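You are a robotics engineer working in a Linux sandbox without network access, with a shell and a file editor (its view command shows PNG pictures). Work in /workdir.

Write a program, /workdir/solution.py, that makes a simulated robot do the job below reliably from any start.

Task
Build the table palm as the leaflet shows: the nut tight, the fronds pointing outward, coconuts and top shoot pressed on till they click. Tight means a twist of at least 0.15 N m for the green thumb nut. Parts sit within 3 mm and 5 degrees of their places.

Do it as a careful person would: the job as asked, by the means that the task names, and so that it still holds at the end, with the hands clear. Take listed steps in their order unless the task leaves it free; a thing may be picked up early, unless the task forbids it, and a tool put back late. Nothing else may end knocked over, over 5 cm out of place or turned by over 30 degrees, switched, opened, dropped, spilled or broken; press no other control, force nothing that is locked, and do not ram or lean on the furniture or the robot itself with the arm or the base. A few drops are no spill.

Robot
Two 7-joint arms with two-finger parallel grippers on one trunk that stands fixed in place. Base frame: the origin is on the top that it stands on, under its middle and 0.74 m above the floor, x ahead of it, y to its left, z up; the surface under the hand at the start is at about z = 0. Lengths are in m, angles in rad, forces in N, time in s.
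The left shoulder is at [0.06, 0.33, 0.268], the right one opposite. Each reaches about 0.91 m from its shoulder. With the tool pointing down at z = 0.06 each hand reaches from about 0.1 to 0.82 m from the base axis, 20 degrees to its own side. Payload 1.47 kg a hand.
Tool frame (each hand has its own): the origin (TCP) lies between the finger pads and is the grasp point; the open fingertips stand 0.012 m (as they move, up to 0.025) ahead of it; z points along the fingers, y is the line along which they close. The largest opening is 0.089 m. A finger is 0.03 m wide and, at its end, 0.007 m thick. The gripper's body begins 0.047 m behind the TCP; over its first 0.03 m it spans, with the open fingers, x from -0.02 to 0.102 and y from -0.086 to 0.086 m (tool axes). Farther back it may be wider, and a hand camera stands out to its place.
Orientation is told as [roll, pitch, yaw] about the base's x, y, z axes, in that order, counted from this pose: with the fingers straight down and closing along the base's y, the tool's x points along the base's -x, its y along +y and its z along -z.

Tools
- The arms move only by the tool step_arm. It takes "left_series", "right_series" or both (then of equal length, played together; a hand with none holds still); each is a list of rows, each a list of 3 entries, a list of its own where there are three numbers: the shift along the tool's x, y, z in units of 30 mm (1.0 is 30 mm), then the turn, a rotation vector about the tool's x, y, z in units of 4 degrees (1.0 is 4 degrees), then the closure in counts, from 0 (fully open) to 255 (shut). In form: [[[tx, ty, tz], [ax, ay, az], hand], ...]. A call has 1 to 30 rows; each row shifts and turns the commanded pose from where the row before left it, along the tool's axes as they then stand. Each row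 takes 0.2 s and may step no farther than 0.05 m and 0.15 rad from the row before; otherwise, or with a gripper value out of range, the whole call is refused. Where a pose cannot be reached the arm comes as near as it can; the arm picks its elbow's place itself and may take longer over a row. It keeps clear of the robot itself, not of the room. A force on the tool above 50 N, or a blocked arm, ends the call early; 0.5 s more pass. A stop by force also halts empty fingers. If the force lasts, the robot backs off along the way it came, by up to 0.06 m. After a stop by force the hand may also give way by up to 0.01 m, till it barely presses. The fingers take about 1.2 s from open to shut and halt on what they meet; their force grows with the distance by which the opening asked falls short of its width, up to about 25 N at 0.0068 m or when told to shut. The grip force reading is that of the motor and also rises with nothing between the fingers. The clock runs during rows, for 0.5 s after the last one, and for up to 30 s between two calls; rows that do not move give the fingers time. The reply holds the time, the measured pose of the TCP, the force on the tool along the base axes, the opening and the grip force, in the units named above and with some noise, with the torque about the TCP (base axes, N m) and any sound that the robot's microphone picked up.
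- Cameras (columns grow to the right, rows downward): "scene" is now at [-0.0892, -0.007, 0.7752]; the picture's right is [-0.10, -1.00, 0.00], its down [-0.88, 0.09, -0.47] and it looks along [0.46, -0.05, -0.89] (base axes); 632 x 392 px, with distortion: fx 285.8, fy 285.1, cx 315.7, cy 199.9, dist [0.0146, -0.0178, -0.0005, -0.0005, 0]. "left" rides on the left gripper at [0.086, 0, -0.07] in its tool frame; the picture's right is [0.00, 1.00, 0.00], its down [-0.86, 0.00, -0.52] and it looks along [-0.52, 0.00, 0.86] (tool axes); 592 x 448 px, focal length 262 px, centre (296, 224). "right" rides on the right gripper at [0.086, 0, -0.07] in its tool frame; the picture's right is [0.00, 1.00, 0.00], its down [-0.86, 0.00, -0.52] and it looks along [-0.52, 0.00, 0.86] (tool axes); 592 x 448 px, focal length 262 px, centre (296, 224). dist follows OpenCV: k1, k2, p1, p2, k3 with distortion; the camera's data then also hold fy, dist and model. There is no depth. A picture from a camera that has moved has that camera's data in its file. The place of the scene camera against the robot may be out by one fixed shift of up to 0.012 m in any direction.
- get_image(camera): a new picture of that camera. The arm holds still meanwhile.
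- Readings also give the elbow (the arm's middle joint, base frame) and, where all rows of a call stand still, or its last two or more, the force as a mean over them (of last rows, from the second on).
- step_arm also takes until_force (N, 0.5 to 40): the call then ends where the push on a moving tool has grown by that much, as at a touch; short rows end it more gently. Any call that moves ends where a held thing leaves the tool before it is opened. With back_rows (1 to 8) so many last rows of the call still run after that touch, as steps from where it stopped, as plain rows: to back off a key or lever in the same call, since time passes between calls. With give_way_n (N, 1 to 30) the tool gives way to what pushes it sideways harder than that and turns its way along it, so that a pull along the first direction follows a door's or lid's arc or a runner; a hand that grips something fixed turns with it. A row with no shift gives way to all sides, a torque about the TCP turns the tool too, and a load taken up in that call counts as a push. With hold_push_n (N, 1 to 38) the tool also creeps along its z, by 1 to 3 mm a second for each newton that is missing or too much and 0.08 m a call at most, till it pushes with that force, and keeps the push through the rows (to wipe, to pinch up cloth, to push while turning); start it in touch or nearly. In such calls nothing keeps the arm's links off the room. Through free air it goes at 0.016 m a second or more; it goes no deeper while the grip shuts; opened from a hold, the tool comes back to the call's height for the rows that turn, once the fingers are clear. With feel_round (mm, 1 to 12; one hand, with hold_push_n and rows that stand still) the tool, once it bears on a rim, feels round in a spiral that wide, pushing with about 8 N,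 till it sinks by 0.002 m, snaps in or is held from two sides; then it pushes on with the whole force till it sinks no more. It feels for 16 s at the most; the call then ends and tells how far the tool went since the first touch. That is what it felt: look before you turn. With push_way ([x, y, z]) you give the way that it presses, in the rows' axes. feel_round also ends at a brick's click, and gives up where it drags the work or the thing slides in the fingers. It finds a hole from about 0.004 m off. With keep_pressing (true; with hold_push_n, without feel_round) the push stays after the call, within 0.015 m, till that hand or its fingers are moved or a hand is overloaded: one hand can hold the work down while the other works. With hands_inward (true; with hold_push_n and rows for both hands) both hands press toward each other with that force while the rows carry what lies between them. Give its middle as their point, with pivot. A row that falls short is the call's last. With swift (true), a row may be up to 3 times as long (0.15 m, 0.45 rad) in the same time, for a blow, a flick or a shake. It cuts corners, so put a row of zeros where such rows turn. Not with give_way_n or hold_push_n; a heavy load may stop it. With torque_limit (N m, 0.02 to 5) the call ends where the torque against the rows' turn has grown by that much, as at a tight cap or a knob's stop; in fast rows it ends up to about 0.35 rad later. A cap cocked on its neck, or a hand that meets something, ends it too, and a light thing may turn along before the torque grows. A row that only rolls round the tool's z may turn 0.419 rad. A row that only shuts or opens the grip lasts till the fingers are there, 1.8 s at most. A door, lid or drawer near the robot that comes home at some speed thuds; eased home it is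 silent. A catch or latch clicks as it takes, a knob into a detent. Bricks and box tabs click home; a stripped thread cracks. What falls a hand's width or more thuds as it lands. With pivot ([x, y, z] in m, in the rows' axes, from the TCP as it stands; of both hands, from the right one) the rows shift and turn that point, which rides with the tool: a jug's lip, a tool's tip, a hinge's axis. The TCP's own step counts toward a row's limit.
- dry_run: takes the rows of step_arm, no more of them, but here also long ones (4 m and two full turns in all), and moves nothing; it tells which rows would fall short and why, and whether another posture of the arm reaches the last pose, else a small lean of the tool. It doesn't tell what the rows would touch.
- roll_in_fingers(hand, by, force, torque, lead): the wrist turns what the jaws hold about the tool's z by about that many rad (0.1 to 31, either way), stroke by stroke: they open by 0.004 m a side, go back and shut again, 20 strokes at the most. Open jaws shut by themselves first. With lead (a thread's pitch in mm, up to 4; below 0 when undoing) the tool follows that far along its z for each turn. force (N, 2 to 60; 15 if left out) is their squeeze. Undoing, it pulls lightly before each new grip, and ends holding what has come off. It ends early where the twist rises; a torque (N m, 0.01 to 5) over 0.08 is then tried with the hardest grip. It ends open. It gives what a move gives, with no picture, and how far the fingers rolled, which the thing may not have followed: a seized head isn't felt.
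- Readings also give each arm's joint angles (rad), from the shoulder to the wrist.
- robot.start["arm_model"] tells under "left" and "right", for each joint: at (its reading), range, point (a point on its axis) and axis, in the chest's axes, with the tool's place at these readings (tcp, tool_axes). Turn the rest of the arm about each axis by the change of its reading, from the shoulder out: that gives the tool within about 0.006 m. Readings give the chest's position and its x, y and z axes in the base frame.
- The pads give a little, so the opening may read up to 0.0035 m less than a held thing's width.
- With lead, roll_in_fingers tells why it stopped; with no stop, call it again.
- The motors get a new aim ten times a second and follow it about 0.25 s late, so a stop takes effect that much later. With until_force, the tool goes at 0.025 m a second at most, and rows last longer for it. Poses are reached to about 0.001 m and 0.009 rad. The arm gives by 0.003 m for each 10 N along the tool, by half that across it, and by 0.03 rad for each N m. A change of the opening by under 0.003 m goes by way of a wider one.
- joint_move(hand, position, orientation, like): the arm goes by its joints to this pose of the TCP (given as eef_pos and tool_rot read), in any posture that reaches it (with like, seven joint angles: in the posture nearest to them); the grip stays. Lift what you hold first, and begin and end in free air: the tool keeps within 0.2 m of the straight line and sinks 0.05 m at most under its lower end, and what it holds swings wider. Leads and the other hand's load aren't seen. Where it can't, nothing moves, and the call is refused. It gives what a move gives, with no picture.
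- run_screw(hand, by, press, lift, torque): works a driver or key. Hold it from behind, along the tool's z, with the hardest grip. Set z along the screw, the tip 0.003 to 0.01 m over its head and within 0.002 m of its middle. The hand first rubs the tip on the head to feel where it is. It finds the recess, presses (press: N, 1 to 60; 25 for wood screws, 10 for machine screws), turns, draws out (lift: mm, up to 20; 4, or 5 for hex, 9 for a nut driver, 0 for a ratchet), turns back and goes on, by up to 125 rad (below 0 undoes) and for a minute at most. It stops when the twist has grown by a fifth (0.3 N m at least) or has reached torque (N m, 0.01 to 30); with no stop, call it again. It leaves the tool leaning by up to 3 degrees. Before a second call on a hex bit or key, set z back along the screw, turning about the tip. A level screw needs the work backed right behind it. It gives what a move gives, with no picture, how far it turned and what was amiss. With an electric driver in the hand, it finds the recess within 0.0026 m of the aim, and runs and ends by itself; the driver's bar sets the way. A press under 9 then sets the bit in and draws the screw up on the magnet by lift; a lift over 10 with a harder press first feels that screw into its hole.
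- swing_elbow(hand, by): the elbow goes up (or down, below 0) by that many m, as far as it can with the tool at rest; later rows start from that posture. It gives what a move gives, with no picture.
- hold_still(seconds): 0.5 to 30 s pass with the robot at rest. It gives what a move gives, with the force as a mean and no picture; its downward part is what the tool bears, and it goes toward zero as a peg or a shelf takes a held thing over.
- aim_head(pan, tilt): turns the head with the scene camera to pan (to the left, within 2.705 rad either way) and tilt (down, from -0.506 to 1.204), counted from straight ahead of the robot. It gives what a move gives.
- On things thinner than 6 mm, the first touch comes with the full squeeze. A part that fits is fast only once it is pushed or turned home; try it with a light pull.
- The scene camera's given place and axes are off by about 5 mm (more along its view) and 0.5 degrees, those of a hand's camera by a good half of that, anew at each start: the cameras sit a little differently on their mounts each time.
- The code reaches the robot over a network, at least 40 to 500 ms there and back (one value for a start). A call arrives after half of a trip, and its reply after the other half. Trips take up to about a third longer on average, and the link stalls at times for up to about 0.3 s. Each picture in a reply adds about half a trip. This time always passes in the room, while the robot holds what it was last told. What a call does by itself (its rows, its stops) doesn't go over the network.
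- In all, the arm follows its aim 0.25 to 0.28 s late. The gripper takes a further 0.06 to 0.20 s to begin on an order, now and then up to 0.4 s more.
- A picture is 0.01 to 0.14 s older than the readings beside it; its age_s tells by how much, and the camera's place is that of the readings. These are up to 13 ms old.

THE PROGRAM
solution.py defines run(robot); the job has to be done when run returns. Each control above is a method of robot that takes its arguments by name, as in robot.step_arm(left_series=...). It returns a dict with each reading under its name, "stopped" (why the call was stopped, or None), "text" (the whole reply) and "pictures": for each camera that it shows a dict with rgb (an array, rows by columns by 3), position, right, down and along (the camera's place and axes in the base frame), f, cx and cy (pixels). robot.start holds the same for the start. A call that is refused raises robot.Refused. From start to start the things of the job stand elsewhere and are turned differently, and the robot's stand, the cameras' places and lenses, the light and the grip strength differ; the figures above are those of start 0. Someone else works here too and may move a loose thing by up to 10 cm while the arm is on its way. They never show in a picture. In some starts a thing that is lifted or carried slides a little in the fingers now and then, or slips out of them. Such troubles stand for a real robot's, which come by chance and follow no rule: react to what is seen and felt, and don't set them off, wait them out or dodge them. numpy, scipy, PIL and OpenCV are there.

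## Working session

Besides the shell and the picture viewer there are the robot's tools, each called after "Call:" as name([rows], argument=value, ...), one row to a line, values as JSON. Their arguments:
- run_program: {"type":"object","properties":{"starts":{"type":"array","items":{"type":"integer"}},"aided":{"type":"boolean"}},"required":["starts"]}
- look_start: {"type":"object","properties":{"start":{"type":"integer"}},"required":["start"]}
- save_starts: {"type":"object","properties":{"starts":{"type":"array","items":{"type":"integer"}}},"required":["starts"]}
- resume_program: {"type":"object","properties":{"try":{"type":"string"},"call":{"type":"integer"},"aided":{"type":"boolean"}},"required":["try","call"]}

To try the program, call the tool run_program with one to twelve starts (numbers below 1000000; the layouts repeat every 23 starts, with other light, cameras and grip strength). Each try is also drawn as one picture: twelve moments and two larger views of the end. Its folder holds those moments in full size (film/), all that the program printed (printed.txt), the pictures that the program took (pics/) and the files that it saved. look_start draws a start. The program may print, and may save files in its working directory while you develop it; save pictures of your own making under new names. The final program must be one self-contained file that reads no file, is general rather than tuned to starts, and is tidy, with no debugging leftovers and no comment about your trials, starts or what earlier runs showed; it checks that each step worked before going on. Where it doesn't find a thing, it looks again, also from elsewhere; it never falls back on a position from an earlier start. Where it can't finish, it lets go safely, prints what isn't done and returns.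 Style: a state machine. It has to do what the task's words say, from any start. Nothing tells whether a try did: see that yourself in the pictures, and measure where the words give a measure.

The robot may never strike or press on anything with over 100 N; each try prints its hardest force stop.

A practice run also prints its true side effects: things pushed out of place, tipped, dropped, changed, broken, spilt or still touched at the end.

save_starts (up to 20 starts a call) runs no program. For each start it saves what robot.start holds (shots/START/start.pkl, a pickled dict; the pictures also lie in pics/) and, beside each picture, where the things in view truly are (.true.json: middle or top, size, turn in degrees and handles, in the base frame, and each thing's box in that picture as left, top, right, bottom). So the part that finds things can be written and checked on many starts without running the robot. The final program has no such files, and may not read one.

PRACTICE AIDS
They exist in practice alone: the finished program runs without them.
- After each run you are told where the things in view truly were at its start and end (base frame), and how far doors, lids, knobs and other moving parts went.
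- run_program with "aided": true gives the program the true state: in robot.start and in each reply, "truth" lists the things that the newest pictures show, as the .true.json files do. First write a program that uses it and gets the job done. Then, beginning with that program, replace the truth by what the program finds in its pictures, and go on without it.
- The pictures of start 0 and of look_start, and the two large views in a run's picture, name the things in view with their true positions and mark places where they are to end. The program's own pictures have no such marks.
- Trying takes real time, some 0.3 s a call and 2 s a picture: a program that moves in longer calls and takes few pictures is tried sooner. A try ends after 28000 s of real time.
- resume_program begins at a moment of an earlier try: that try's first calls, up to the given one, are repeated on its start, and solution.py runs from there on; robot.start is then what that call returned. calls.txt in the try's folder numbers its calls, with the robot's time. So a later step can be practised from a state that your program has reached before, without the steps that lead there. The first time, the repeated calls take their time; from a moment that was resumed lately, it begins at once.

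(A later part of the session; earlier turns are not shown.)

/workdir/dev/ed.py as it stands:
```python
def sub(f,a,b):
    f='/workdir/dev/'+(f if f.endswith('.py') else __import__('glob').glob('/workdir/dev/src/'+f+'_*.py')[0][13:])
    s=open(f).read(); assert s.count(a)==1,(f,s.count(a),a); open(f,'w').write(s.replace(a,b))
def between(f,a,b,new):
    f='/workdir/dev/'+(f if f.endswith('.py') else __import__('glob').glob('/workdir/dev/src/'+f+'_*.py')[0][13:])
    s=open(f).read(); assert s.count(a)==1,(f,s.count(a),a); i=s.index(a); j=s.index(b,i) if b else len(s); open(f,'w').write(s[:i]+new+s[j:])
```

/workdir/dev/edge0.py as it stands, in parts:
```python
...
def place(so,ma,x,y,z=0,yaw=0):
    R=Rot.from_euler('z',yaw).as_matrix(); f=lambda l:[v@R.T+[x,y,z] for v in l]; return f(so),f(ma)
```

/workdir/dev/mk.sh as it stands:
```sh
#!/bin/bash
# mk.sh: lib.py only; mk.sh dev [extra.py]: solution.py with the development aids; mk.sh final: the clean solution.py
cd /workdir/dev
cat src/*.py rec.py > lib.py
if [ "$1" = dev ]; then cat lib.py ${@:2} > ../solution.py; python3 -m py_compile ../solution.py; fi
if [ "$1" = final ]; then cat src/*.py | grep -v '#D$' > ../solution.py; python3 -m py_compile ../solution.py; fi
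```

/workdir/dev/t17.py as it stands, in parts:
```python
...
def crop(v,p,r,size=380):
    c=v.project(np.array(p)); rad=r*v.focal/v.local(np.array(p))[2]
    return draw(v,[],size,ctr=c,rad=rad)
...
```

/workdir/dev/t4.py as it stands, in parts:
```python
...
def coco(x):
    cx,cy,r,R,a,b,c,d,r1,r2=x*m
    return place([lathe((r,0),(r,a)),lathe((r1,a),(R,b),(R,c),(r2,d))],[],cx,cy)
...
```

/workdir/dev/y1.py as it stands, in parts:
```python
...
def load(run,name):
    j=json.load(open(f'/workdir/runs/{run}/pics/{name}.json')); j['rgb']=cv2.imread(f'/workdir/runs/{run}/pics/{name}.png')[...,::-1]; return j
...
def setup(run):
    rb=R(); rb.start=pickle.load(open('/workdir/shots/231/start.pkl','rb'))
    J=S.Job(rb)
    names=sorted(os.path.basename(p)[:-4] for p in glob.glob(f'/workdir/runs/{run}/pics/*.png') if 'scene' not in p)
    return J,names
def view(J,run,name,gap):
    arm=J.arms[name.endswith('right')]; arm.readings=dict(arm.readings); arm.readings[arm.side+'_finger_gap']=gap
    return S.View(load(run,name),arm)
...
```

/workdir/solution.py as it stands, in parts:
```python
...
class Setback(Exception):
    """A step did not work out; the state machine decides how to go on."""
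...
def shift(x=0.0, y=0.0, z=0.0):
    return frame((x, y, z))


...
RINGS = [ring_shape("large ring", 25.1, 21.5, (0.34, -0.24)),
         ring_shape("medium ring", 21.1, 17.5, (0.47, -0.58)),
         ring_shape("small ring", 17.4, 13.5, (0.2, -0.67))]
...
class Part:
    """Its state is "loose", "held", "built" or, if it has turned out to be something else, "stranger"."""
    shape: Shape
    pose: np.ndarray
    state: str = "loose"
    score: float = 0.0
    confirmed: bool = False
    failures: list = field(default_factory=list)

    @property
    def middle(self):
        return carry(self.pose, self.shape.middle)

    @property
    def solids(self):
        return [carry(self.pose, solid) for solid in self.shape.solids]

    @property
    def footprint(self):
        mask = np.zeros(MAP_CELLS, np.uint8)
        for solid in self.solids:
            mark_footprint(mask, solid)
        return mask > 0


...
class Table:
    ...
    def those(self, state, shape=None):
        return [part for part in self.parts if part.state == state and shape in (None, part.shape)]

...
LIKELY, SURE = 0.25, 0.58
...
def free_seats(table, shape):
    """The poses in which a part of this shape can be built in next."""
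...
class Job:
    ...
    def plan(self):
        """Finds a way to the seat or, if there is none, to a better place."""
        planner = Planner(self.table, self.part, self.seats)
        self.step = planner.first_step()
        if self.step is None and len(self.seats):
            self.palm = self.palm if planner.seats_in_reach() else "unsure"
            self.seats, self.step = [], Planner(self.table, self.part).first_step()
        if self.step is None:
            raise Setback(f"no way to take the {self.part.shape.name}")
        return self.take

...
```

```bash
cd /workdir/runs; for d in 02[2-9]_start* 030_start*; do f=$(ls $d/log*.txt $d/printed.txt 2>/dev/null); n=$(cat $f | grep -c "no way to take"); [ $n -gt 0 ] && echo "$d $n $(cat $f | grep -o 'no way to take the [a-z ]*' | uniq -c | tr -s ' ' | tr '\n' ';' | cut -c1-150) => $(tail -1 $d/printed.txt | cut -c1-70)"; done; ls 030_start249
cd /workdir; python3 - <<'E'
import cv2,glob,json,numpy as np,os
# the last pictures of each final try that look at the palm from the side or below the crown
rows=[]
for d in sorted(glob.glob('runs/03[12]_start*')):
    if '231' in d: continue
    ps=sorted([p for p in glob.glob(d+'/pics/*.png') if 'scene' not in p],key=lambda p:int(os.path.basename(p).split('_')[0]))
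    print(d,[os.path.basename(p)[:-4] for p in ps[-4:]], os.listdir(d+'/film')[-3:])
E
```

```text
022_start134 14  16 no way to take the nut; => Not done: 1 nut not built in, 6 frond not built in, 1 top shoot not bu
025_start141 14  16 no way to take the frond; => Not done: 1 frond not built in, 1 top shoot not built in. Troubles: ['
027_start164 1  1 no way to take the frond; => The palm is built.
027_start182 14  16 no way to take the medium ring; => Not done: 1 medium ring not built in, 2 small ring not built in, 1 col
028_start194 1  1 no way to take the coconut; => The palm is built.
028_start205 11  13 no way to take the nut; => Not done: 1 nut not built in, 6 frond not built in, 1 top shoot not bu
029_start208 6  7 no way to take the small ring; => Not done: 1 small ring not built in, 1 collar not built in, 3 coconut 
030_start233 1  1 no way to take the frond; => The palm is built.
030_start239 13  15 no way to take the large ring; => Not done: 1 large ring not built in, 2 medium ring not built in, 2 sma
030_start252 1  1 no way to take the frond; => The palm is built.
calls.txt
ck102.pkl
ck117.pkl
ck119.pkl
ck124.pkl
ck131.pkl
ck146.pkl
ck148.pkl
ck153.pkl
ck160.pkl
ck175.pkl
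ck177.pkl
ck182.pkl
ck189.pkl
ck195.pkl
ck204.pkl
ck220.pkl
ck222.pkl
ck227.pkl
ck234.pkl
ck252.pkl
ck254.pkl
ck259.pkl
ck266.pkl
ck281.pkl
ck283.pkl
ck288.pkl
ck295.pkl
ck305.pkl
ck320.pkl
ck323.pkl
ck328.pkl
ck333.pkl
ck348.pkl
ck351.pkl
ck356.pkl
ck361.pkl
ck376.pkl
ck379.pkl
ck384.pkl
ck389.pkl
ck410.pkl
ck412.pkl
ck417.pkl
ck424.pkl
ck443.pkl
ck445.pkl
ck454.pkl
ck469.pkl
ck471.pkl
ck476.pkl
ck477.pkl
ck539.pkl
ck548.pkl
ck563.pkl
ck566.pkl
ck571.pkl
ck578.pkl
ck593.pkl
ck596.pkl
ck60.pkl
ck601.pkl
ck609.pkl
ck624.pkl
ck627.pkl
ck632.pkl
ck638.pkl
ck653.pkl
ck656.pkl
ck661.pkl
ck668.pkl
ck683.pkl
ck686.pkl
ck691.pkl
ck698.pkl
ck717.pkl
ck720.pkl
ck725.pkl
ck73.pkl
ck731.pkl
ck743.pkl
ck762.pkl
ck765.pkl
ck771.pkl
ck776.pkl
ck785.pkl
ck804.pkl
ck807.pkl
ck812.pkl
ck820.pkl
ck829.pkl
ck88.pkl
ck90.pkl
ck95.pkl
film
film.png
log.txt
pics
printed.txt
rec.pkl
show
solution.py
runs/031_start232 ['1413_left', '1416_left', '1419_left', '1422_left'] ['11_2369s.png', '01_53s.png', '10_1981s.png']
runs/031_start238 ['939_left', '942_left', '945_left', '949_left'] ['09_1069s.png', '06_454s.png', '04_262s.png']
runs/031_start241 ['831_left', '834_left', '837_left', '840_left'] ['02_104s.png', '01_39s.png', '08_823s.png']
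runs/031_start246 ['839_right', '842_right', '845_right', '849_right'] ['08_803s.png', '05_304s.png', '04_216s.png']
runs/031_start260 ['843_left', '846_left', '849_left', '852_left'] ['08_838s.png', '01_44s.png', '02_124s.png']
runs/031_start262 ['816_right', '819_right', '822_right', '825_right'] ['07_655s.png', '06_472s.png', '02_112s.png']
runs/032_start234 ['896_left', '899_left', '902_left', '905_left'] ['04_254s.png', '08_954s.png', '01_43s.png']
runs/032_start235 ['979_right', '982_right', '985_right', '989_right'] ['02_113s.png', '07_701s.png', '10_1324s.png']
runs/032_start242 ['880_left', '883_left', '886_left', '890_left'] ['08_980s.png', '02_123s.png', '01_43s.png']
runs/032_start247 ['924_left', '930_left', '933_left', '937_left'] ['02_92s.png', '03_187s.png', '10_1579s.png']
runs/032_start248 ['1016_right', '1019_right', '1022_right', '1025_right'] ['01_40s.png', '02_130s.png', '10_1489s.png']
```

View /tmp/f123.png

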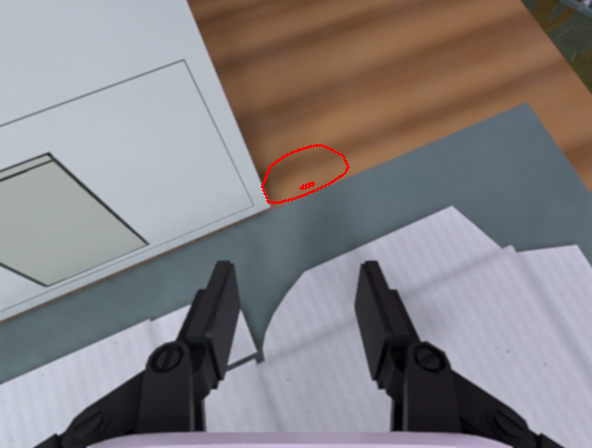

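```bash
cd /workdir/dev; export OMP_NUM_THREADS=1 OPENBLAS_NUM_THREADS=1; python3 - <<'E'
from ed import *
sub('h','''    failures: list = field(default_factory=list)

    @property
    def middle''','''    failures: list = field(default_factory=list)
    dead_ends: int = 0

    @property
    def middle''')
sub('m','''        """Finds a way to the seat or, if there is none, to a better place."""
''','''        """Finds a way to the seat or, if there is none, to a better place.

        A doubtful find to which there is no way, look after look, is given up so that the search goes on."""
''')
sub('m','''        if self.step is None:
            raise Setback(f"no way to take''','''        self.part.dead_ends = 0 if self.step else self.part.dead_ends + 1
        if self.part.dead_ends > 2 and self.part.score < SURE:
            self.part.state = "stranger"
        if self.step is None:
            raise Setback(f"no way to take''')
E
./mk.sh final; python3 fin.py; diff final_031.py ../solution.py
cat > y2.py <<'E'
import os; os.environ['SOL']='/workdir/solution.py'
from y1 import *
run='032_start231'; J,names=setup(run)
cl,top,parts,mounts=pickle.load(open('/tmp/s231.pkl','rb')); J.table.clutter,J.table.top=cl,top
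by={s.name:s for s in S.KIT}
J.table.parts=[S.Part(by[n],p,score=s) for n,p,s in parts]
for a,m in zip(J.arms,mounts): a.mount=m
J.leads=[S.Part(S.RINGS[0],S.shift(0.063,-0.144,0),score=0.5)]
base=J.table.those('loose',S.BASE)[0]; base.state='built'; J.palm='measured'
r=[p for p in J.table.those('loose',S.RINGS[0]) if p.middle[1]>-0.5][0]; r.pose=S.free_seats(J.table,S.RINGS[0])[0]; r.state='built'
pairs=iter((('123','126'),('130','133'),('137','140'),('148','151')))
J.pictures=lambda *a,**k:[view(J,run,n+'_right',0.057) for n in next(pairs)]
st=J.choose
while True:
    if st==J.locate and J.part.middle[1]>-0.5:
        print('goes for',J.part.middle.round(3),J.step and (J.step.arm.side,J.step.length,round(J.step.cost,1)),'fruitless',J.fruitless); break
    try: st=st()
    except S.Setback as e: print(e,J.part.state); J.fruitless+=1; st=J.recover
E
timeout 200 python3 y2.py
```

```text
unused {'_', '__init__'}
undefined {'trouble'}
leftovers ['    logs = np.log(np.maximum(colours, 0) + 4)'] 2695
1062a1063
>     dead_ends: int = 0
2355c2356,2358
<         """Finds a way to the seat or, if there is none, to a better place."""
---
>         """Finds a way to the seat or, if there is none, to a better place.
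> 
>         A doubtful find to which there is no way, look after look, is given up so that the search goes on."""
2360a2364,2366
>         self.part.dead_ends = 0 if self.step else self.part.dead_ends + 1
>         if self.part.dead_ends > 2 and self.part.score < SURE:
>             self.part.state = "stranger"
no way to take the large ring loose
no way to take the large ring loose
no way to take the large ring stranger
goes for [ 0.063 -0.144  0.008] ('left', 2, np.float64(2.3)) fruitless 6
```

```bash
cd /workdir/dev; cp ../solution.py final_033.py; cp -r src src_033
```

```text
(no output)
```

Call:
run_program(starts=[231,253,256,259,263,266])

```text
start 231: the program ran to its end; ended at 1733 s after 1059 calls; force stops 0; side effects: none; picture: runs/034_start231/film.png
truly, at the start (base frame, m): large trunk ring middle [0.549, -0.245, 0.008], turned -159.0 degrees; large trunk ring middle [0.064, -0.143, 0.008], turned -33.0 degrees; medium trunk ring middle [0.417, 0.135, 0.008], turned -147.0 degrees; medium trunk ring middle [0.222, -0.138, 0.008], turned 147.0 degrees; small trunk ring middle [0.443, 0.047, 0.008], turned 30.0 degrees; small trunk ring middle [0.265, -0.244, 0.008], turned -41.0 degrees; coconut collar middle [0.43, -0.37, 0.015], turned -21.0 degrees; palm crown middle [0.265, -0.414, 0.013], turned -6.0 degrees; palm frond middle [0.362, 0.37, 0.016], turned -20.0 degrees; palm frond middle [0.134, 0.136, 0.016], turned -148.0 degrees; palm frond middle [0.181, -0.049, 0.016], turned 10.0 degrees; palm frond middle [0.393, 0.296, 0.016], turned 5.0 degrees; palm frond middle [0.306, 0.164, 0.024], turned 109.0 degrees; palm frond middle [0.572, 0.333, 0.016], turned -155.0 degrees; small coconut middle [0.626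, -0.231, 0.014], turned 79.0 degrees; small coconut middle [0.374, -0.124, 0.014], turned 20.0 degrees
truly, at the end (base frame, m): large trunk ring middle [0.319, 0.019, 0.032], turned -32.0 degrees; large trunk ring middle [0.319, 0.02, 0.048], turned -90.0 degrees; medium trunk ring middle [0.32, 0.02, 0.064], turned 165.0 degrees; medium trunk ring middle [0.319, 0.02, 0.08], turned 180.0 degrees; small trunk ring middle [0.32, 0.02, 0.096], turned 75.0 degrees; coconut collar middle [0.319, 0.02, 0.135], turned 48.0 degrees; palm crown middle [0.319, 0.02, 0.163], turned 74.0 degrees; palm frond middle [0.242, 0.002, 0.173], turned -166.0 degrees; palm frond middle [0.374, -0.037, 0.173], turned -46.0 degrees; palm frond middle [0.396, 0.039, 0.173], turned 14.0 degrees; palm frond middle [0.298, -0.056, 0.173], turned -106.0 degrees; palm frond middle [0.342, 0.097, 0.173], turned 74.0 degrees; palm frond middle [0.264, 0.078, 0.173], turned 133.0 degrees; green thumb nut middle [0.319, 0.02, 0.186], turned 163.0 degrees; top shoot middle [0.319, 0.02, 0.211], turned 134.0 degrees; white treat box right front ear middle [0.209, -0.756, 0.002], turned to -0.0 degrees (shut 90.0, open 0.0)
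truly, parts that move: white treat box right front ear turns from 90 (shut) to 0 (open) degrees: -0 at the start, -0 to -0 on the way, -0 at the end
The palm is built.

start 253: the program ran to its end; ended at 1575 s after 807 calls; force stops 0; side effects: none; picture: runs/034_start253/film.png
truly, at the start (base frame, m): large trunk ring middle [0.396, -0.153, 0.008], turned -84.0 degrees; large trunk ring middle [0.305, -0.171, 0.008], turned -85.0 degrees; medium trunk ring middle [0.375, -0.461, 0.008], turned 152.0 degrees; medium trunk ring middle [0.432, -0.02, 0.008], turned -125.0 degrees; small trunk ring middle [0.217, 0.089, 0.008], turned -163.0 degrees; small trunk ring middle [0.332, -0.263, 0.008], turned -101.0 degrees; coconut collar middle [0.621, -0.314, 0.015], turned 69.0 degrees; palm crown middle [0.195, -0.416, 0.013], turned 34.0 degrees; palm frond middle [0.112, 0.132, 0.022], turned -1.0 degrees; palm frond middle [0.213, 0.299, 0.016], turned -142.0 degrees; palm frond middle [0.136, -0.002, 0.016], turned 93.0 degrees; palm frond middle [0.309, 0.207, 0.029], turned 85.0 degrees; palm frond middle [0.359, 0.203, 0.029], turned 85.0 degrees; palm frond middle [0.473, 0.296, 0.016], turned 8.0 degrees; small coconut middle [0.39, 0.084, 0.014], turned 152.0 degrees; small coconut middle [0.226, -0.232, 0.014], turned 74.0 degrees
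truly, at the end (base frame, m): large trunk ring middle [0.32, -0.03, 0.048], turned -76.0 degrees; large trunk ring middle [0.32, -0.031, 0.032], turned -59.0 degrees; medium trunk ring middle [0.32, -0.03, 0.08], turned -74.0 degrees; medium trunk ring middle [0.32, -0.03, 0.064], turned -77.0 degrees; coconut collar middle [0.32, -0.031, 0.135], turned 164.0 degrees; palm crown middle [0.32, -0.03, 0.163], turned -61.0 degrees; palm frond middle [0.36, 0.038, 0.173], turned 59.0 degrees; palm frond middle [0.281, 0.039, 0.173], turned 119.0 degrees; palm frond middle [0.24, -0.028, 0.173], turned 179.0 degrees; palm frond middle [0.399, -0.032, 0.173], turned -1.0 degrees; palm frond middle [0.279, -0.098, 0.173], turned -121.0 degrees; palm frond middle [0.358, -0.1, 0.173], turned -61.0 degrees; green thumb nut middle [0.32, -0.03, 0.186], turned 111.0 degrees; top shoot middle [0.32, -0.03, 0.211], turned -120.0 degrees; cracker pack middle [0.245, -0.655, 0.015], turned -4.0 degrees; white treat box right front ear middle [0.209, -0.806, 0.002], turned to -0.0 degrees (shut 90.0, open 0.0)
truly, parts that move: white treat box right front ear turns from 90 (shut) to 0 (open) degrees: -0 at the start, -0 to -0 on the way, -0 at the end
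The palm is built.

start 256: the program ran to its end; ended at 1314 s after 805 calls; force stops 0; side effects: none; picture: runs/034_start256/film.png
truly, at the start (base frame, m): large trunk ring middle [0.376, 0.172, 0.008], turned -172.0 degrees; large trunk ring middle [0.379, 0.31, 0.008], turned -18.0 degrees; medium trunk ring middle [0.43, 0.406, 0.008], turned -126.0 degrees; medium trunk ring middle [0.427, 0.479, 0.008], turned -95.0 degrees; small trunk ring middle [0.287, 0.19, 0.008], turned 180.0 degrees; small trunk ring middle [0.115, 0.189, 0.008], turned -11.0 degrees; coconut collar middle [0.134, 0.471, 0.015], turned -95.0 degrees; palm crown middle [0.251, 0.084, 0.013], turned 82.0 degrees; palm frond middle [0.086, 0.609, 0.016], turned 133.0 degrees; palm frond middle [0.152, 0.814, 0.016], turned -61.0 degrees; palm frond middle [0.358, 0.619, 0.009], turned -170.0 degrees; palm frond middle [0.416, 0.581, 0.016], turned -179.0 degrees; palm frond middle [0.366, 0.837, 0.016], turned 57.0 degrees; palm frond middle [0.511, 0.766, 0.016], turned 53.0 degrees; small coconut middle [0.202, 0.539, 0.014], turned 88.0 degrees; small coconut middle [0.298, 0.294, 0.014], turned 108.0 degrees
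truly, at the end (base frame, m): large trunk ring middle [0.32, 0.47, 0.048], turned -106.0 degrees; medium trunk ring middle [0.321, 0.47, 0.064], turned 135.0 degrees; coconut collar middle [0.319, 0.47, 0.135], turned -120.0 degrees; palm crown middle [0.32, 0.471, 0.163], turned 165.0 degrees; palm frond middle [0.397, 0.451, 0.173], turned -15.0 degrees; palm frond middle [0.376, 0.528, 0.173], turned 45.0 degrees; palm frond middle [0.3, 0.548, 0.173], turned 105.0 degrees; palm frond middle [0.243, 0.491, 0.173], turned 165.0 degrees; palm frond middle [0.341, 0.394, 0.173], turned -75.0 degrees; palm frond middle [0.264, 0.415, 0.173], turned -135.0 degrees; green thumb nut middle [0.32, 0.47, 0.186], turned 99.0 degrees; top shoot middle [0.32, 0.47, 0.211], turned -30.0 degrees; white treat box right lid wing middle [0.219, -0.668, 0.002], turned to 0.0 degrees (shut 90.0, open 0.0); white treat box lid flap middle [0.325, -0.776, 0.002], turned to 0.0 degrees (shut 90.0, open 0.0); frond holder middle [0.335, 0.69, 0.009], turned 2.0 degrees; white treat box lid middle [0.325, -0.665, 0.002], turned to 0.0 degrees (shut 90.0, open 0.0)
truly, parts that move: white treat box left lid wing turns from 90 (shut) to 0 (open) degrees: 0 at the start, 0 to 0 on the way, 0 at the end; white treat box left back ear turns from 90 (shut) to 0 (open) degrees: 0 at the start, 0 to 0 on the way, 0 at the end; white treat box lid flap turns from 90 (shut) to 0 (open) degrees: 0 at the start, 0 to 0 on the way, 0 at the end; white treat box right lid wing turns from 90 (shut) to 0 (open) degrees: 0 at the start, 0 to 0 on the way, 0 at the end; white treat box lid turns from 90 (shut) to 0 (open) degrees: 0 at the start, 0 to 0 on the way, 0 at the end
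The palm is built.

start 259: the program ran to its end; ended at 1530 s after 893 calls; force stops 0; side effects: none; picture: runs/034_start259/film.png
truly, at the start (base frame, m): large trunk ring middle [0.507, -0.292, 0.008], turned 77.0 degrees; large trunk ring middle [0.319, -0.133, 0.008], turned 110.0 degrees; medium trunk ring middle [0.218, 0.061, 0.008], turned 92.0 degrees; medium trunk ring middle [0.076, -0.167, 0.008], turned 161.0 degrees; small trunk ring middle [0.431, 0.072, 0.008], turned -90.0 degrees; small trunk ring middle [0.239, -0.13, 0.008], turned 93.0 degrees; coconut collar middle [0.299, -0.293, 0.015], turned -133.0 degrees; palm crown middle [0.132, -0.045, 0.013], turned 14.0 degrees; palm frond middle [0.21, 0.333, 0.029], turned 90.0 degrees; palm frond middle [0.26, 0.333, 0.029], turned 90.0 degrees; palm frond middle [0.068, 0.122, 0.016], turned 130.0 degrees; palm frond middle [0.36, 0.333, 0.029], turned 90.0 degrees; palm frond middle [0.426, 0.226, 0.016], turned 3.0 degrees; palm frond middle [0.581, 0.371, 0.016], turned -168.0 degrees; small coconut middle [0.377, -0.241, 0.014], turned -80.0 degrees; small coconut middle [0.414, 0.162, 0.014], turned -60.0 degrees
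truly, at the end (base frame, m): large trunk ring middle [0.321, 0.07, 0.048], turned 132.0 degrees; large trunk ring middle [0.32, 0.069, 0.032], turned 134.0 degrees; medium trunk ring middle [0.32, 0.069, 0.064], turned 120.0 degrees; medium trunk ring middle [0.32, 0.07, 0.08], turned -165.0 degrees; coconut collar middle [0.32, 0.069, 0.135], turned -91.0 degrees; palm crown middle [0.321, 0.07, 0.163], turned 43.0 degrees; palm frond middle [0.339, -0.008, 0.173], turned -77.0 degrees; palm frond middle [0.397, 0.046, 0.173], turned -17.0 degrees; palm frond middle [0.244, 0.092, 0.173], turned 163.0 degrees; palm frond middle [0.379, 0.124, 0.173], turned 43.0 degrees; palm frond middle [0.303, 0.147, 0.173], turned 103.0 degrees; palm frond middle [0.262, 0.016, 0.173], turned -137.0 degrees; green thumb nut middle [0.32, 0.07, 0.186], turned 134.0 degrees; top shoot middle [0.32, 0.07, 0.211], turned -165.0 degrees; white treat box right front ear middle [0.209, -0.706, 0.002], turned to -0.0 degrees (shut 90.0, open 0.0); white treat box right side middle [0.209, -0.828, 0.002], turned to 0.0 degrees (shut 90.0, open 0.0)
truly, parts that move: white treat box right front ear turns from 90 (shut) to 0 (open) degrees: -0 at the start, -0 to -0 on the way, -0 at the end; white treat box right side turns from 90 (shut) to 0 (open) degrees: 0 at the start, 0 to 0 on the way, 0 at the end
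The palm is built.

start 263: the program ran to its end; ended at 1780 s after 863 calls; force stops 0; side effects: none; picture: runs/034_start263/film.png
truly, at the start (base frame, m): large trunk ring middle [0.375, 0.33, 0.008], turned -172.0 degrees; large trunk ring middle [0.284, 0.036, 0.008], turned -102.0 degrees; medium trunk ring middle [0.09, 0.114, 0.008], turned -130.0 degrees; medium trunk ring middle [0.362, 0.125, 0.008], turned 93.0 degrees; small trunk ring middle [0.46, 0.113, 0.008], turned 177.0 degrees; small trunk ring middle [0.273, 0.183, 0.008], turned -22.0 degrees; coconut collar middle [0.203, -0.059, 0.015], turned -169.0 degrees; palm crown middle [0.185, 0.08, 0.013], turned -137.0 degrees; palm frond middle [0.64, 0.623, 0.016], turned 108.0 degrees; palm frond middle [0.403, 0.478, 0.016], turned 29.0 degrees; palm frond middle [0.589, 0.302, 0.016], turned -32.0 degrees; palm frond middle [0.735, 0.524, 0.016], turned -5.0 degrees; palm frond middle [0.576, 0.173, 0.016], turned 38.0 degrees; palm frond middle [0.837, 0.387, 0.016], turned -69.0 degrees; small coconut middle [0.35, 0.026, 0.009], turned -83.0 degrees; small coconut middle [0.282, 0.332, 0.014], turned 21.0 degrees
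truly, at the end (base frame, m): large trunk ring middle [0.488, 0.247, 0.032], turned -180.0 degrees; large trunk ring middle [0.488, 0.248, 0.048], turned -59.0 degrees; medium trunk ring middle [0.489, 0.247, 0.08], turned 145.0 degrees; medium trunk ring middle [0.488, 0.247, 0.064], turned 136.0 degrees; coconut collar middle [0.488, 0.247, 0.135], turned -138.0 degrees; palm crown middle [0.488, 0.248, 0.163], turned -76.0 degrees; palm frond middle [0.412, 0.27, 0.173], turned 164.0 degrees; palm frond middle [0.565, 0.226, 0.173], turned -16.0 degrees; palm frond middle [0.546, 0.303, 0.173], turned 44.0 degrees; palm frond middle [0.431, 0.192, 0.173], turned -136.0 degrees; palm frond middle [0.469, 0.325, 0.173], turned 104.0 degrees; palm frond middle [0.508, 0.171, 0.173], turned -76.0 degrees; green thumb nut middle [0.488, 0.247, 0.186], turned -1.0 degrees; top shoot middle [0.488, 0.247, 0.211], turned -73.0 degrees; box leaflet middle [0.061, -0.57, 0.133], turned -135.0 degrees
The palm is built.

start 266: the program ran to its end; ended at 1491 s after 884 calls; force stops 0; side effects: none; picture: runs/034_start266/film.png
truly, at the start (base frame, m): large trunk ring middle [0.628, 0.062, 0.008], turned -8.0 degrees; large trunk ring middle [0.126, -0.007, 0.008], turned 163.0 degrees; medium trunk ring middle [0.395, 0.49, 0.008], turned -133.0 degrees; medium trunk ring middle [0.123, 0.251, 0.008], turned 106.0 degrees; small trunk ring middle [0.39, -0.036, 0.008], turned 98.0 degrees; small trunk ring middle [0.323, 0.273, 0.008], turned -74.0 degrees; coconut collar middle [0.248, 0.185, 0.015], turned -133.0 degrees; palm crown middle [0.294, -0.005, 0.013], turned 91.0 degrees; palm frond middle [0.415, 0.583, 0.024],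 turned 162.0 degrees; palm frond middle [0.475, 0.729, 0.016], turned 52.0 degrees; small coconut middle [0.129, 0.148, 0.014], turned 23.0 degrees; small coconut middle [0.331, 0.111, 0.014], turned 54.0 degrees; small coconut middle [0.207, 0.0, 0.014], turned -122.0 degrees; green thumb nut middle [0.464, 0.359, 0.01], turned 160.0 degrees; top shoot middle [0.432, 0.308, 0.022], turned -77.0 degrees; coconut holder middle [0.46, 0.155, 0.007], turned -90.0 degrees
truly, at the end (base frame, m): large trunk ring middle [0.32, 0.37, 0.032], turned 150.0 degrees; large trunk ring middle [0.32, 0.37, 0.048], turned -137.0 degrees; medium trunk ring middle [0.321, 0.37, 0.064], turned -136.0 degrees; medium trunk ring middle [0.32, 0.371, 0.08], turned 180.0 degrees; coconut collar middle [0.321, 0.371, 0.135], turned -93.0 degrees; palm crown middle [0.32, 0.37, 0.163], turned 170.0 degrees; palm frond middle [0.294, 0.445, 0.173], turned 110.0 degrees; palm frond middle [0.372, 0.431, 0.173], turned 50.0 degrees; palm frond middle [0.242, 0.384, 0.173], turned 170.0 degrees; palm frond middle [0.399, 0.357, 0.173], turned -10.0 degrees; palm frond middle [0.269, 0.31, 0.173], turned -130.0 degrees; palm frond middle [0.348, 0.296, 0.173], turned -70.0 degrees; green thumb nut middle [0.32, 0.37, 0.186], turned 140.0 degrees; top shoot middle [0.32, 0.37, 0.211], turned 15.0 degrees; white treat box right lid wing middle [0.219, -0.768, 0.002], turned to 0.0 degrees (shut 90.0, open 0.0); white treat box lid middle [0.325, -0.765, 0.002], turned to 0.0 degrees (shut 90.0, open 0.0)
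truly, parts that move: white treat box right side turns from 90 (shut) to 0 (open) degrees: 0 at the start, 0 to 0 on the way, 0 at the end; white treat box left lid wing turns from 90 (shut) to 0 (open) degrees: 0 at the start, 0 to 0 on the way, 0 at the end; white treat box right lid wing turns from 90 (shut) to 0 (open) degrees: 0 at the start, 0 to 0 on the way, 0 at the end; white treat box back wall turns from 90 (shut) to 0 (open) degrees: -0 at the start, -0 to -0 on the way, -0 at the end; white treat box lid turns from 90 (shut) to 0 (open) degrees: 0 at the start, 0 to 0 on the way, 0 at the end
The palm is built.
```

```bash
cd /workdir; cmp solution.py dev/final_033.py && echo same; python3 - <<'E'
import cv2,glob,json,numpy as np,os
tiles=[]
for d in sorted(glob.glob('runs/034_start*')):
    ps=sorted([p for p in glob.glob(d+'/pics/*.png') if 'scene' not in p],key=lambda p:int(os.path.basename(p).split('_')[0]))
    im=cv2.imread(ps[-1]); cv2.putText(im,d[-3:],(5,25),0,0.8,(0,0,255),2); tiles.append(cv2.resize(im,None,fx=.8,fy=.8,interpolation=cv2.INTER_AREA))
cv2.imwrite('/tmp/end034.png',np.vstack([np.hstack(tiles[:3]),np.hstack(tiles[3:])]))
E
```

```text
same
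```

View /tmp/end034.png

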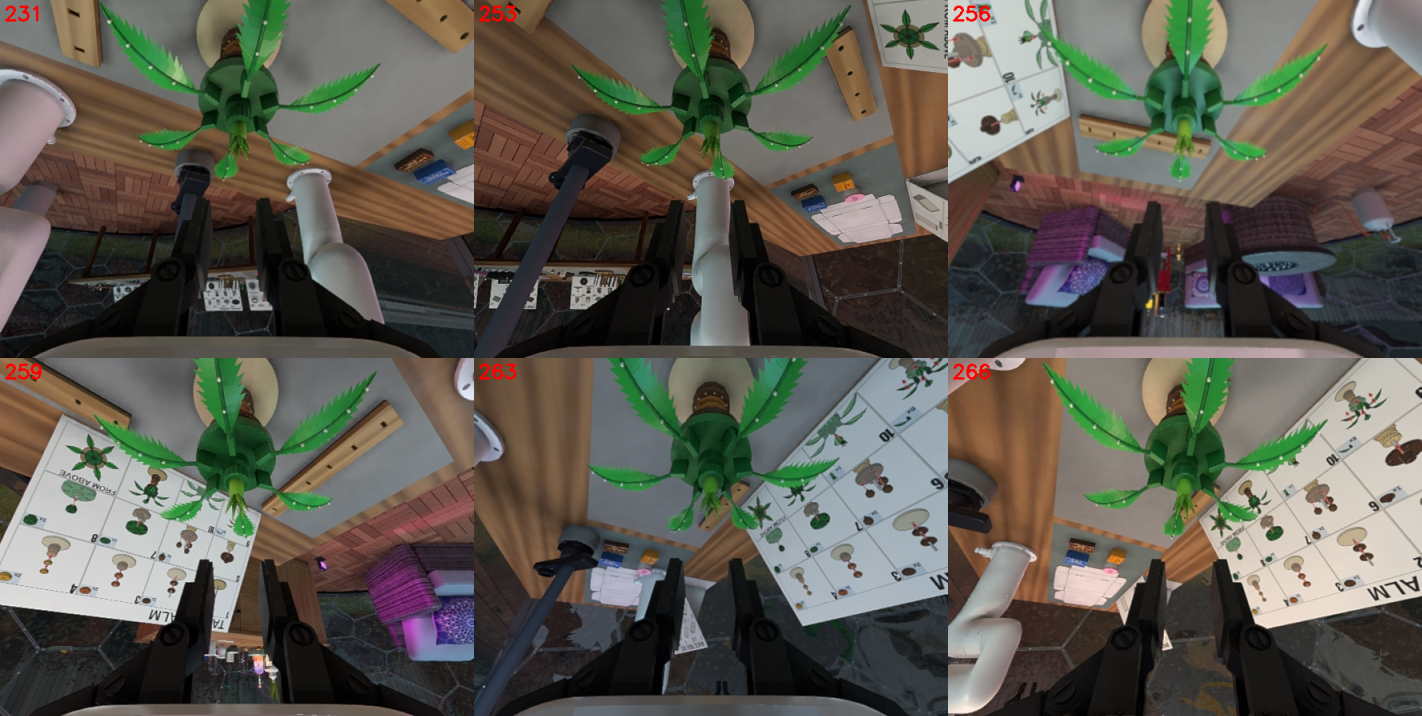

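Call:
run_program(starts=[267,268,272,273])

```text
start 267: the program ran to its end; ended at 1834 s after 1107 calls; force stops 0; side effects: none; picture: runs/035_start267/film.png
truly, at the start (base frame, m): large trunk ring middle [0.208, -0.05, 0.008], turned -46.0 degrees; large trunk ring middle [0.208, 0.066, 0.008], turned 170.0 degrees; medium trunk ring middle [0.213, 0.301, 0.008], turned 119.0 degrees; medium trunk ring middle [0.288, -0.077, 0.008], turned -126.0 degrees; small trunk ring middle [0.281, -0.157, 0.008], turned -150.0 degrees; small trunk ring middle [0.306, 0.023, 0.008], turned -146.0 degrees; coconut collar middle [0.398, -0.205, 0.015], turned 55.0 degrees; palm crown middle [0.093, -0.2, 0.013], turned -74.0 degrees; palm frond middle [0.114, 0.072, 0.016], turned -57.0 degrees; palm frond middle [0.363, 0.523, 0.016], turned -62.0 degrees; palm frond middle [0.447, 0.298, 0.016], turned -84.0 degrees; palm frond middle [0.337, 0.379, 0.014], turned -63.0 degrees; palm frond middle [0.456, 0.43, 0.029], turned 88.0 degrees; small coconut middle [0.521, -0.133, 0.014], turned -151.0 degrees; small coconut middle [0.37, 0.056, 0.014], turned 89.0 degrees; small coconut middle [0.381, -0.038, 0.014], turned -108.0 degrees
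truly, at the end (base frame, m): large trunk ring middle [0.32, 0.169, 0.048], turned -66.0 degrees; large trunk ring middle [0.32, 0.17, 0.032], turned -165.0 degrees; medium trunk ring middle [0.32, 0.17, 0.064], turned 121.0 degrees; medium trunk ring middle [0.321, 0.17, 0.08], turned 166.0 degrees; small trunk ring middle [0.319, 0.17, 0.096], turned -104.0 degrees; small trunk ring middle [0.222, -0.033, 0.008], turned 116.0 degrees; coconut collar middle [0.398, -0.205, 0.015], turned 55.0 degrees; palm crown middle [0.093, -0.2, 0.013], turned -74.0 degrees; palm frond middle [0.114, 0.072, 0.016], turned -57.0 degrees; palm frond middle [0.447, 0.298, 0.016], turned -84.0 degrees; palm frond middle [0.337, 0.379, 0.014], turned -63.0 degrees; palm frond middle [0.456, 0.43, 0.029], turned 88.0 degrees; small coconut middle [0.521, -0.133, 0.014], turned -151.0 degrees; small coconut middle [0.37, 0.056, 0.014], turned 89.0 degrees; small coconut middle [0.381, -0.038, 0.014], turned -108.0 degrees; green thumb nut middle [0.423, 0.207, 0.01], turned 46.0 degrees
Not done: 1 small ring not built in, 1 collar not built in, 3 coconut not built in, 1 crown not built in, 1 nut not built in, 6 frond not built in, 1 top shoot not built in, nut not tight. Troubles: ['lift: the part did not come up', 'bring: stopped on the way', 'put_down: stopped on the way']

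start 268: the program ran to its end; ended at 1281 s after 779 calls; force stops 0; side effects: none; picture: runs/035_start268/film.png
truly, at the start (base frame, m): large trunk ring middle [0.199, 0.343, 0.008], turned -1.0 degrees; large trunk ring middle [0.395, 0.265, 0.008], turned -67.0 degrees; medium trunk ring middle [0.437, 0.558, 0.008], turned -20.0 degrees; medium trunk ring middle [0.275, 0.31, 0.008], turned 1.0 degrees; small trunk ring middle [0.259, 0.616, 0.008], turned 67.0 degrees; small trunk ring middle [0.294, 0.096, 0.008], turned 17.0 degrees; coconut collar middle [0.297, 0.188, 0.015], turned 142.0 degrees; palm crown middle [0.16, 0.099, 0.013], turned 177.0 degrees; palm frond middle [0.263, 0.724, 0.024], turned -118.0 degrees; palm frond middle [0.137, 0.778, 0.016], turned 137.0 degrees; palm frond middle [0.119, 0.486, 0.016], turned -63.0 degrees; palm frond middle [0.073, 0.623, 0.016], turned -91.0 degrees; palm frond middle [0.606, 0.77, 0.016], turned -1.0 degrees; palm frond middle [0.46, 0.733, 0.029], turned 90.0 degrees; small coconut middle [0.193, 0.243, 0.014], turned 69.0 degrees; small coconut middle [0.329, 0.589, 0.014], turned -173.0 degrees
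truly, at the end (base frame, m): large trunk ring middle [0.321, 0.47, 0.032], turned 15.0 degrees; large trunk ring middle [0.32, 0.469, 0.048], turned -105.0 degrees; medium trunk ring middle [0.32, 0.469, 0.064], turned -105.0 degrees; medium trunk ring middle [0.32, 0.47, 0.08], turned 60.0 degrees; coconut collar middle [0.32, 0.47, 0.135], turned -152.0 degrees; palm crown middle [0.32, 0.47, 0.163], turned -90.0 degrees; palm frond middle [0.251, 0.43, 0.173], turned -150.0 degrees; palm frond middle [0.389, 0.431, 0.173], turned -30.0 degrees; palm frond middle [0.321, 0.55, 0.173], turned 90.0 degrees; palm frond middle [0.251, 0.51, 0.173], turned 150.0 degrees; palm frond middle [0.389, 0.51, 0.173], turned 30.0 degrees; palm frond middle [0.32, 0.391, 0.173], turned -90.0 degrees; green thumb nut middle [0.32, 0.47, 0.186], turned 102.0 degrees; top shoot middle [0.32, 0.47, 0.211], turned -30.0 degrees; white treat box right lid wing middle [0.219, -0.668, 0.002], turned to 0.0 degrees (shut 90.0, open 0.0); white treat box lid flap middle [0.325, -0.776, 0.002], turned to 0.0 degrees (shut 90.0, open 0.0)
truly, parts that move: white treat box left lid wing turns from 90 (shut) to 0 (open) degrees: 0 at the start, 0 to 0 on the way, 0 at the end; white treat box lid turns from 90 (shut) to 0 (open) degrees: 0 at the start, 0 to 0 on the way, 0 at the end; white treat box left back ear turns from 90 (shut) to 0 (open) degrees: 0 at the start, 0 to 0 on the way, 0 at the end; white treat box lid flap turns from 90 (shut) to 0 (open) degrees: 0 at the start, 0 to 0 on the way, 0 at the end; white treat box right lid wing turns from 90 (shut) to 0 (open) degrees: 0 at the start, 0 to 0 on the way, 0 at the end
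The palm is built.

start 272: the program ran to its end; ended at 1399 s after 786 calls; force stops 0; side effects: none; picture: runs/035_start272/film.png
truly, at the start (base frame, m): large trunk ring middle [0.43, 0.397, 0.008], turned -32.0 degrees; large trunk ring middle [0.198, 0.138, 0.008], turned -47.0 degrees; medium trunk ring middle [0.29, 0.323, 0.008], turned -81.0 degrees; medium trunk ring middle [0.188, 0.345, 0.008], turned -5.0 degrees; small trunk ring middle [0.102, 0.543, 0.008], turned -135.0 degrees; small trunk ring middle [0.213, 0.222, 0.008], turned -51.0 degrees; coconut collar middle [0.377, 0.175, 0.015], turned -151.0 degrees; palm crown middle [0.089, 0.15, 0.013], turned -61.0 degrees; palm frond middle [0.273, 0.807, 0.016], turned -151.0 degrees; palm frond middle [0.024, 0.649, 0.016], turned -174.0 degrees; palm frond middle [0.437, 0.503, 0.016], turned 74.0 degrees; palm frond middle [0.383, 0.838, 0.016], turned -68.0 degrees; palm frond middle [0.552, 0.771, 0.016], turned -22.0 degrees; palm frond middle [0.328, 0.604, 0.016], turned -156.0 degrees; small coconut middle [0.453, 0.603, 0.014], turned -48.0 degrees; small coconut middle [0.414, 0.04, 0.014], turned -80.0 degrees
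truly, at the end (base frame, m): large trunk ring middle [0.319, 0.469, 0.048], turned 75.0 degrees; medium trunk ring middle [0.32, 0.47, 0.064], turned -14.0 degrees; coconut collar middle [0.32, 0.471, 0.135], turned -77.0 degrees; palm crown middle [0.319, 0.47, 0.163], turned 45.0 degrees; palm frond middle [0.298, 0.547, 0.173], turned 105.0 degrees; palm frond middle [0.263, 0.414, 0.173], turned -135.0 degrees; palm frond middle [0.375, 0.527, 0.173], turned 45.0 degrees; palm frond middle [0.396, 0.451, 0.173], turned -14.0 degrees; palm frond middle [0.341, 0.394, 0.173], turned -75.0 degrees; palm frond middle [0.242, 0.49, 0.173], turned 165.0 degrees; green thumb nut middle [0.32, 0.47, 0.186], turned -131.0 degrees; top shoot middle [0.32, 0.47, 0.211], turned -90.0 degrees; white treat box right lid wing middle [0.219, -0.668, 0.002], turned to 0.0 degrees (shut 90.0, open 0.0); white treat box lid flap middle [0.325, -0.776, 0.002], turned to 0.0 degrees (shut 90.0, open 0.0); frond holder middle [0.335, 0.685, 0.009], turned 0.0 degrees; white treat box lid middle [0.325, -0.665, 0.002], turned to 0.0 degrees (shut 90.0, open 0.0)
truly, parts that move: white treat box left lid wing turns from 90 (shut) to 0 (open) degrees: 0 at the start, 0 to 0 on the way, 0 at the end; white treat box left back ear turns from 90 (shut) to 0 (open) degrees: 0 at the start, 0 to 0 on the way, 0 at the end; white treat box right lid wing turns from 90 (shut) to 0 (open) degrees: 0 at the start, 0 to 0 on the way, 0 at the end; white treat box lid flap turns from 90 (shut) to 0 (open) degrees: 0 at the start, 0 to 0 on the way, 0 at the end; white treat box lid turns from 90 (shut) to 0 (open) degrees: 0 at the start, 0 to 0 on the way, 0 at the end
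The palm is built.

start 273: the program ran to its end; ended at 1616 s after 795 calls; force stops 0; side effects: none; picture: runs/035_start273/film.png
truly, at the start (base frame, m): large trunk ring middle [0.379, -0.468, 0.008], turned -109.0 degrees; large trunk ring middle [0.308, -0.351, 0.008], turned -128.0 degrees; medium trunk ring middle [0.096, -0.223, 0.008], turned 83.0 degrees; medium trunk ring middle [0.565, -0.329, 0.008], turned -59.0 degrees; small trunk ring middle [0.356, -0.22, 0.008], turned 104.0 degrees; small trunk ring middle [0.219, -0.153, 0.008], turned 98.0 degrees; coconut collar middle [0.5, -0.422, 0.015], turned 178.0 degrees; palm crown middle [0.176, -0.43, 0.013], turned 137.0 degrees; palm frond middle [0.158, 0.082, 0.016], turned -11.0 degrees; palm frond middle [0.192, -0.047, 0.016], turned -78.0 degrees; palm frond middle [0.28, 0.254, 0.029], turned 82.0 degrees; palm frond middle [0.329, 0.247, 0.029], turned 82.0 degrees; palm frond middle [0.526, 0.29, 0.016], turned -93.0 degrees; palm frond middle [0.403, 0.095, 0.016], turned 165.0 degrees; small coconut middle [0.282, -0.216, 0.014], turned 12.0 degrees; small coconut middle [0.123, -0.141, 0.014], turned -165.0 degrees
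truly, at the end (base frame, m): large trunk ring middle [0.319, -0.03, 0.048], turned -17.0 degrees; large trunk ring middle [0.319, -0.03, 0.032], turned -77.0 degrees; medium trunk ring middle [0.319, -0.031, 0.08], turned 115.0 degrees; medium trunk ring middle [0.319, -0.03, 0.064], turned 14.0 degrees; coconut collar middle [0.32, -0.03, 0.135], turned -122.0 degrees; palm crown middle [0.319, -0.031, 0.163], turned -120.0 degrees; palm frond middle [0.358, -0.1, 0.173], turned -60.0 degrees; palm frond middle [0.279, -0.099, 0.173], turned -120.0 degrees; palm frond middle [0.398, -0.031, 0.173], turned 0.0 degrees; palm frond middle [0.28, 0.039, 0.173], turned 120.0 degrees; palm frond middle [0.239, -0.03, 0.173], turned 180.0 degrees; palm frond middle [0.359, 0.038, 0.173], turned 60.0 degrees; green thumb nut middle [0.319, -0.03, 0.186], turned 173.0 degrees; top shoot middle [0.319, -0.03, 0.211], turned -15.0 degrees; cracker pack middle [0.245, -0.655, 0.015], turned -4.0 degrees; white treat box right front ear middle [0.209, -0.806, 0.002], turned to -0.0 degrees (shut 90.0, open 0.0)
truly, parts that move: white treat box right front ear turns from 90 (shut) to 0 (open) degrees: -0 at the start, -0 to -0 on the way, -0 at the end
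The palm is built.
```

```bash
cd /workdir; cmp solution.py dev/final_033.py && echo same; timeout 50 python3 - <<'E'
import cv2,glob,json,numpy as np,os
def pics(d): return sorted([p for p in glob.glob(d+'/pics/*.png') if 'scene' not in p],key=lambda p:int(os.path.basename(p).split('_')[0]))
def tile(p,label,f):
    im=cv2.imread(p); cv2.putText(im,label,(5,35),0,1.2,(0,0,255),3); return cv2.resize(im,None,fx=f,fy=f,interpolation=cv2.INTER_AREA)
ps=pics('runs/035_start267'); print(len(ps))
t=[tile(p,os.path.basename(p)[:-4],.42) for p in ps[-30:]]
cv2.imwrite('/tmp/m267.png',np.vstack([np.hstack(t[i:i+6]) for i in range(0,30,6)]))
# per try: the picture in which the collar, seen from above, has the most coconut round it
palm={'034_start231':(.32,.02),'034_start253':(.32,-.03),'034_start256':(.32,.47),'034_start259':(.32,.07),'034_start263':(.488,.247),'034_start266':(.32,.37),'035_start268':(.32,.47),'035_start272':(.32,.47),'035_start273':(.32,-.03)}
t=[]
for r,xy in palm.items():
    c=np.r_[xy,.135]; best=None
    for p in pics('runs/'+r)[38:]:
        j=json.load(open(p[:-3]+'json')); v=c-j['position']; z=v@j['along']
        if not .06<z<.26: continue
        u=(j['cx']+j['f']*(v@j['right'])/z, j['cy']+j['f']*(v@j['down'])/z)
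        if not(60<u[0]<530 and 25<u[1]<330): continue
        im=cv2.imread(p); s=int(j['f']*.06/z); crop=cv2.getRectSubPix(im,(2*s,2*s),u).astype(int)
        m=crop[s//2:-s//2,s//2:-s//2]; green=((m[...,1]>m[...,2]*1.25)&(m[...,1]>m[...,0]*1.1)).mean()
        if green<.03: best=(p,np.uint8(crop))
        elif best and green>.4 and int(os.path.basename(p).split('_')[0])>350: break
    im=cv2.resize(best[1],(300,300)); cv2.putText(im,r[-3:]+' '+os.path.basename(best[0])[:-4],(5,20),0,.6,(0,0,255),2); t.append(im)
t.append(t[0]*0); cv2.imwrite('/tmp/coco.png',np.vstack([np.hstack(t[:5]),np.hstack(t[5:])]))
E
```

```text
same
255
```

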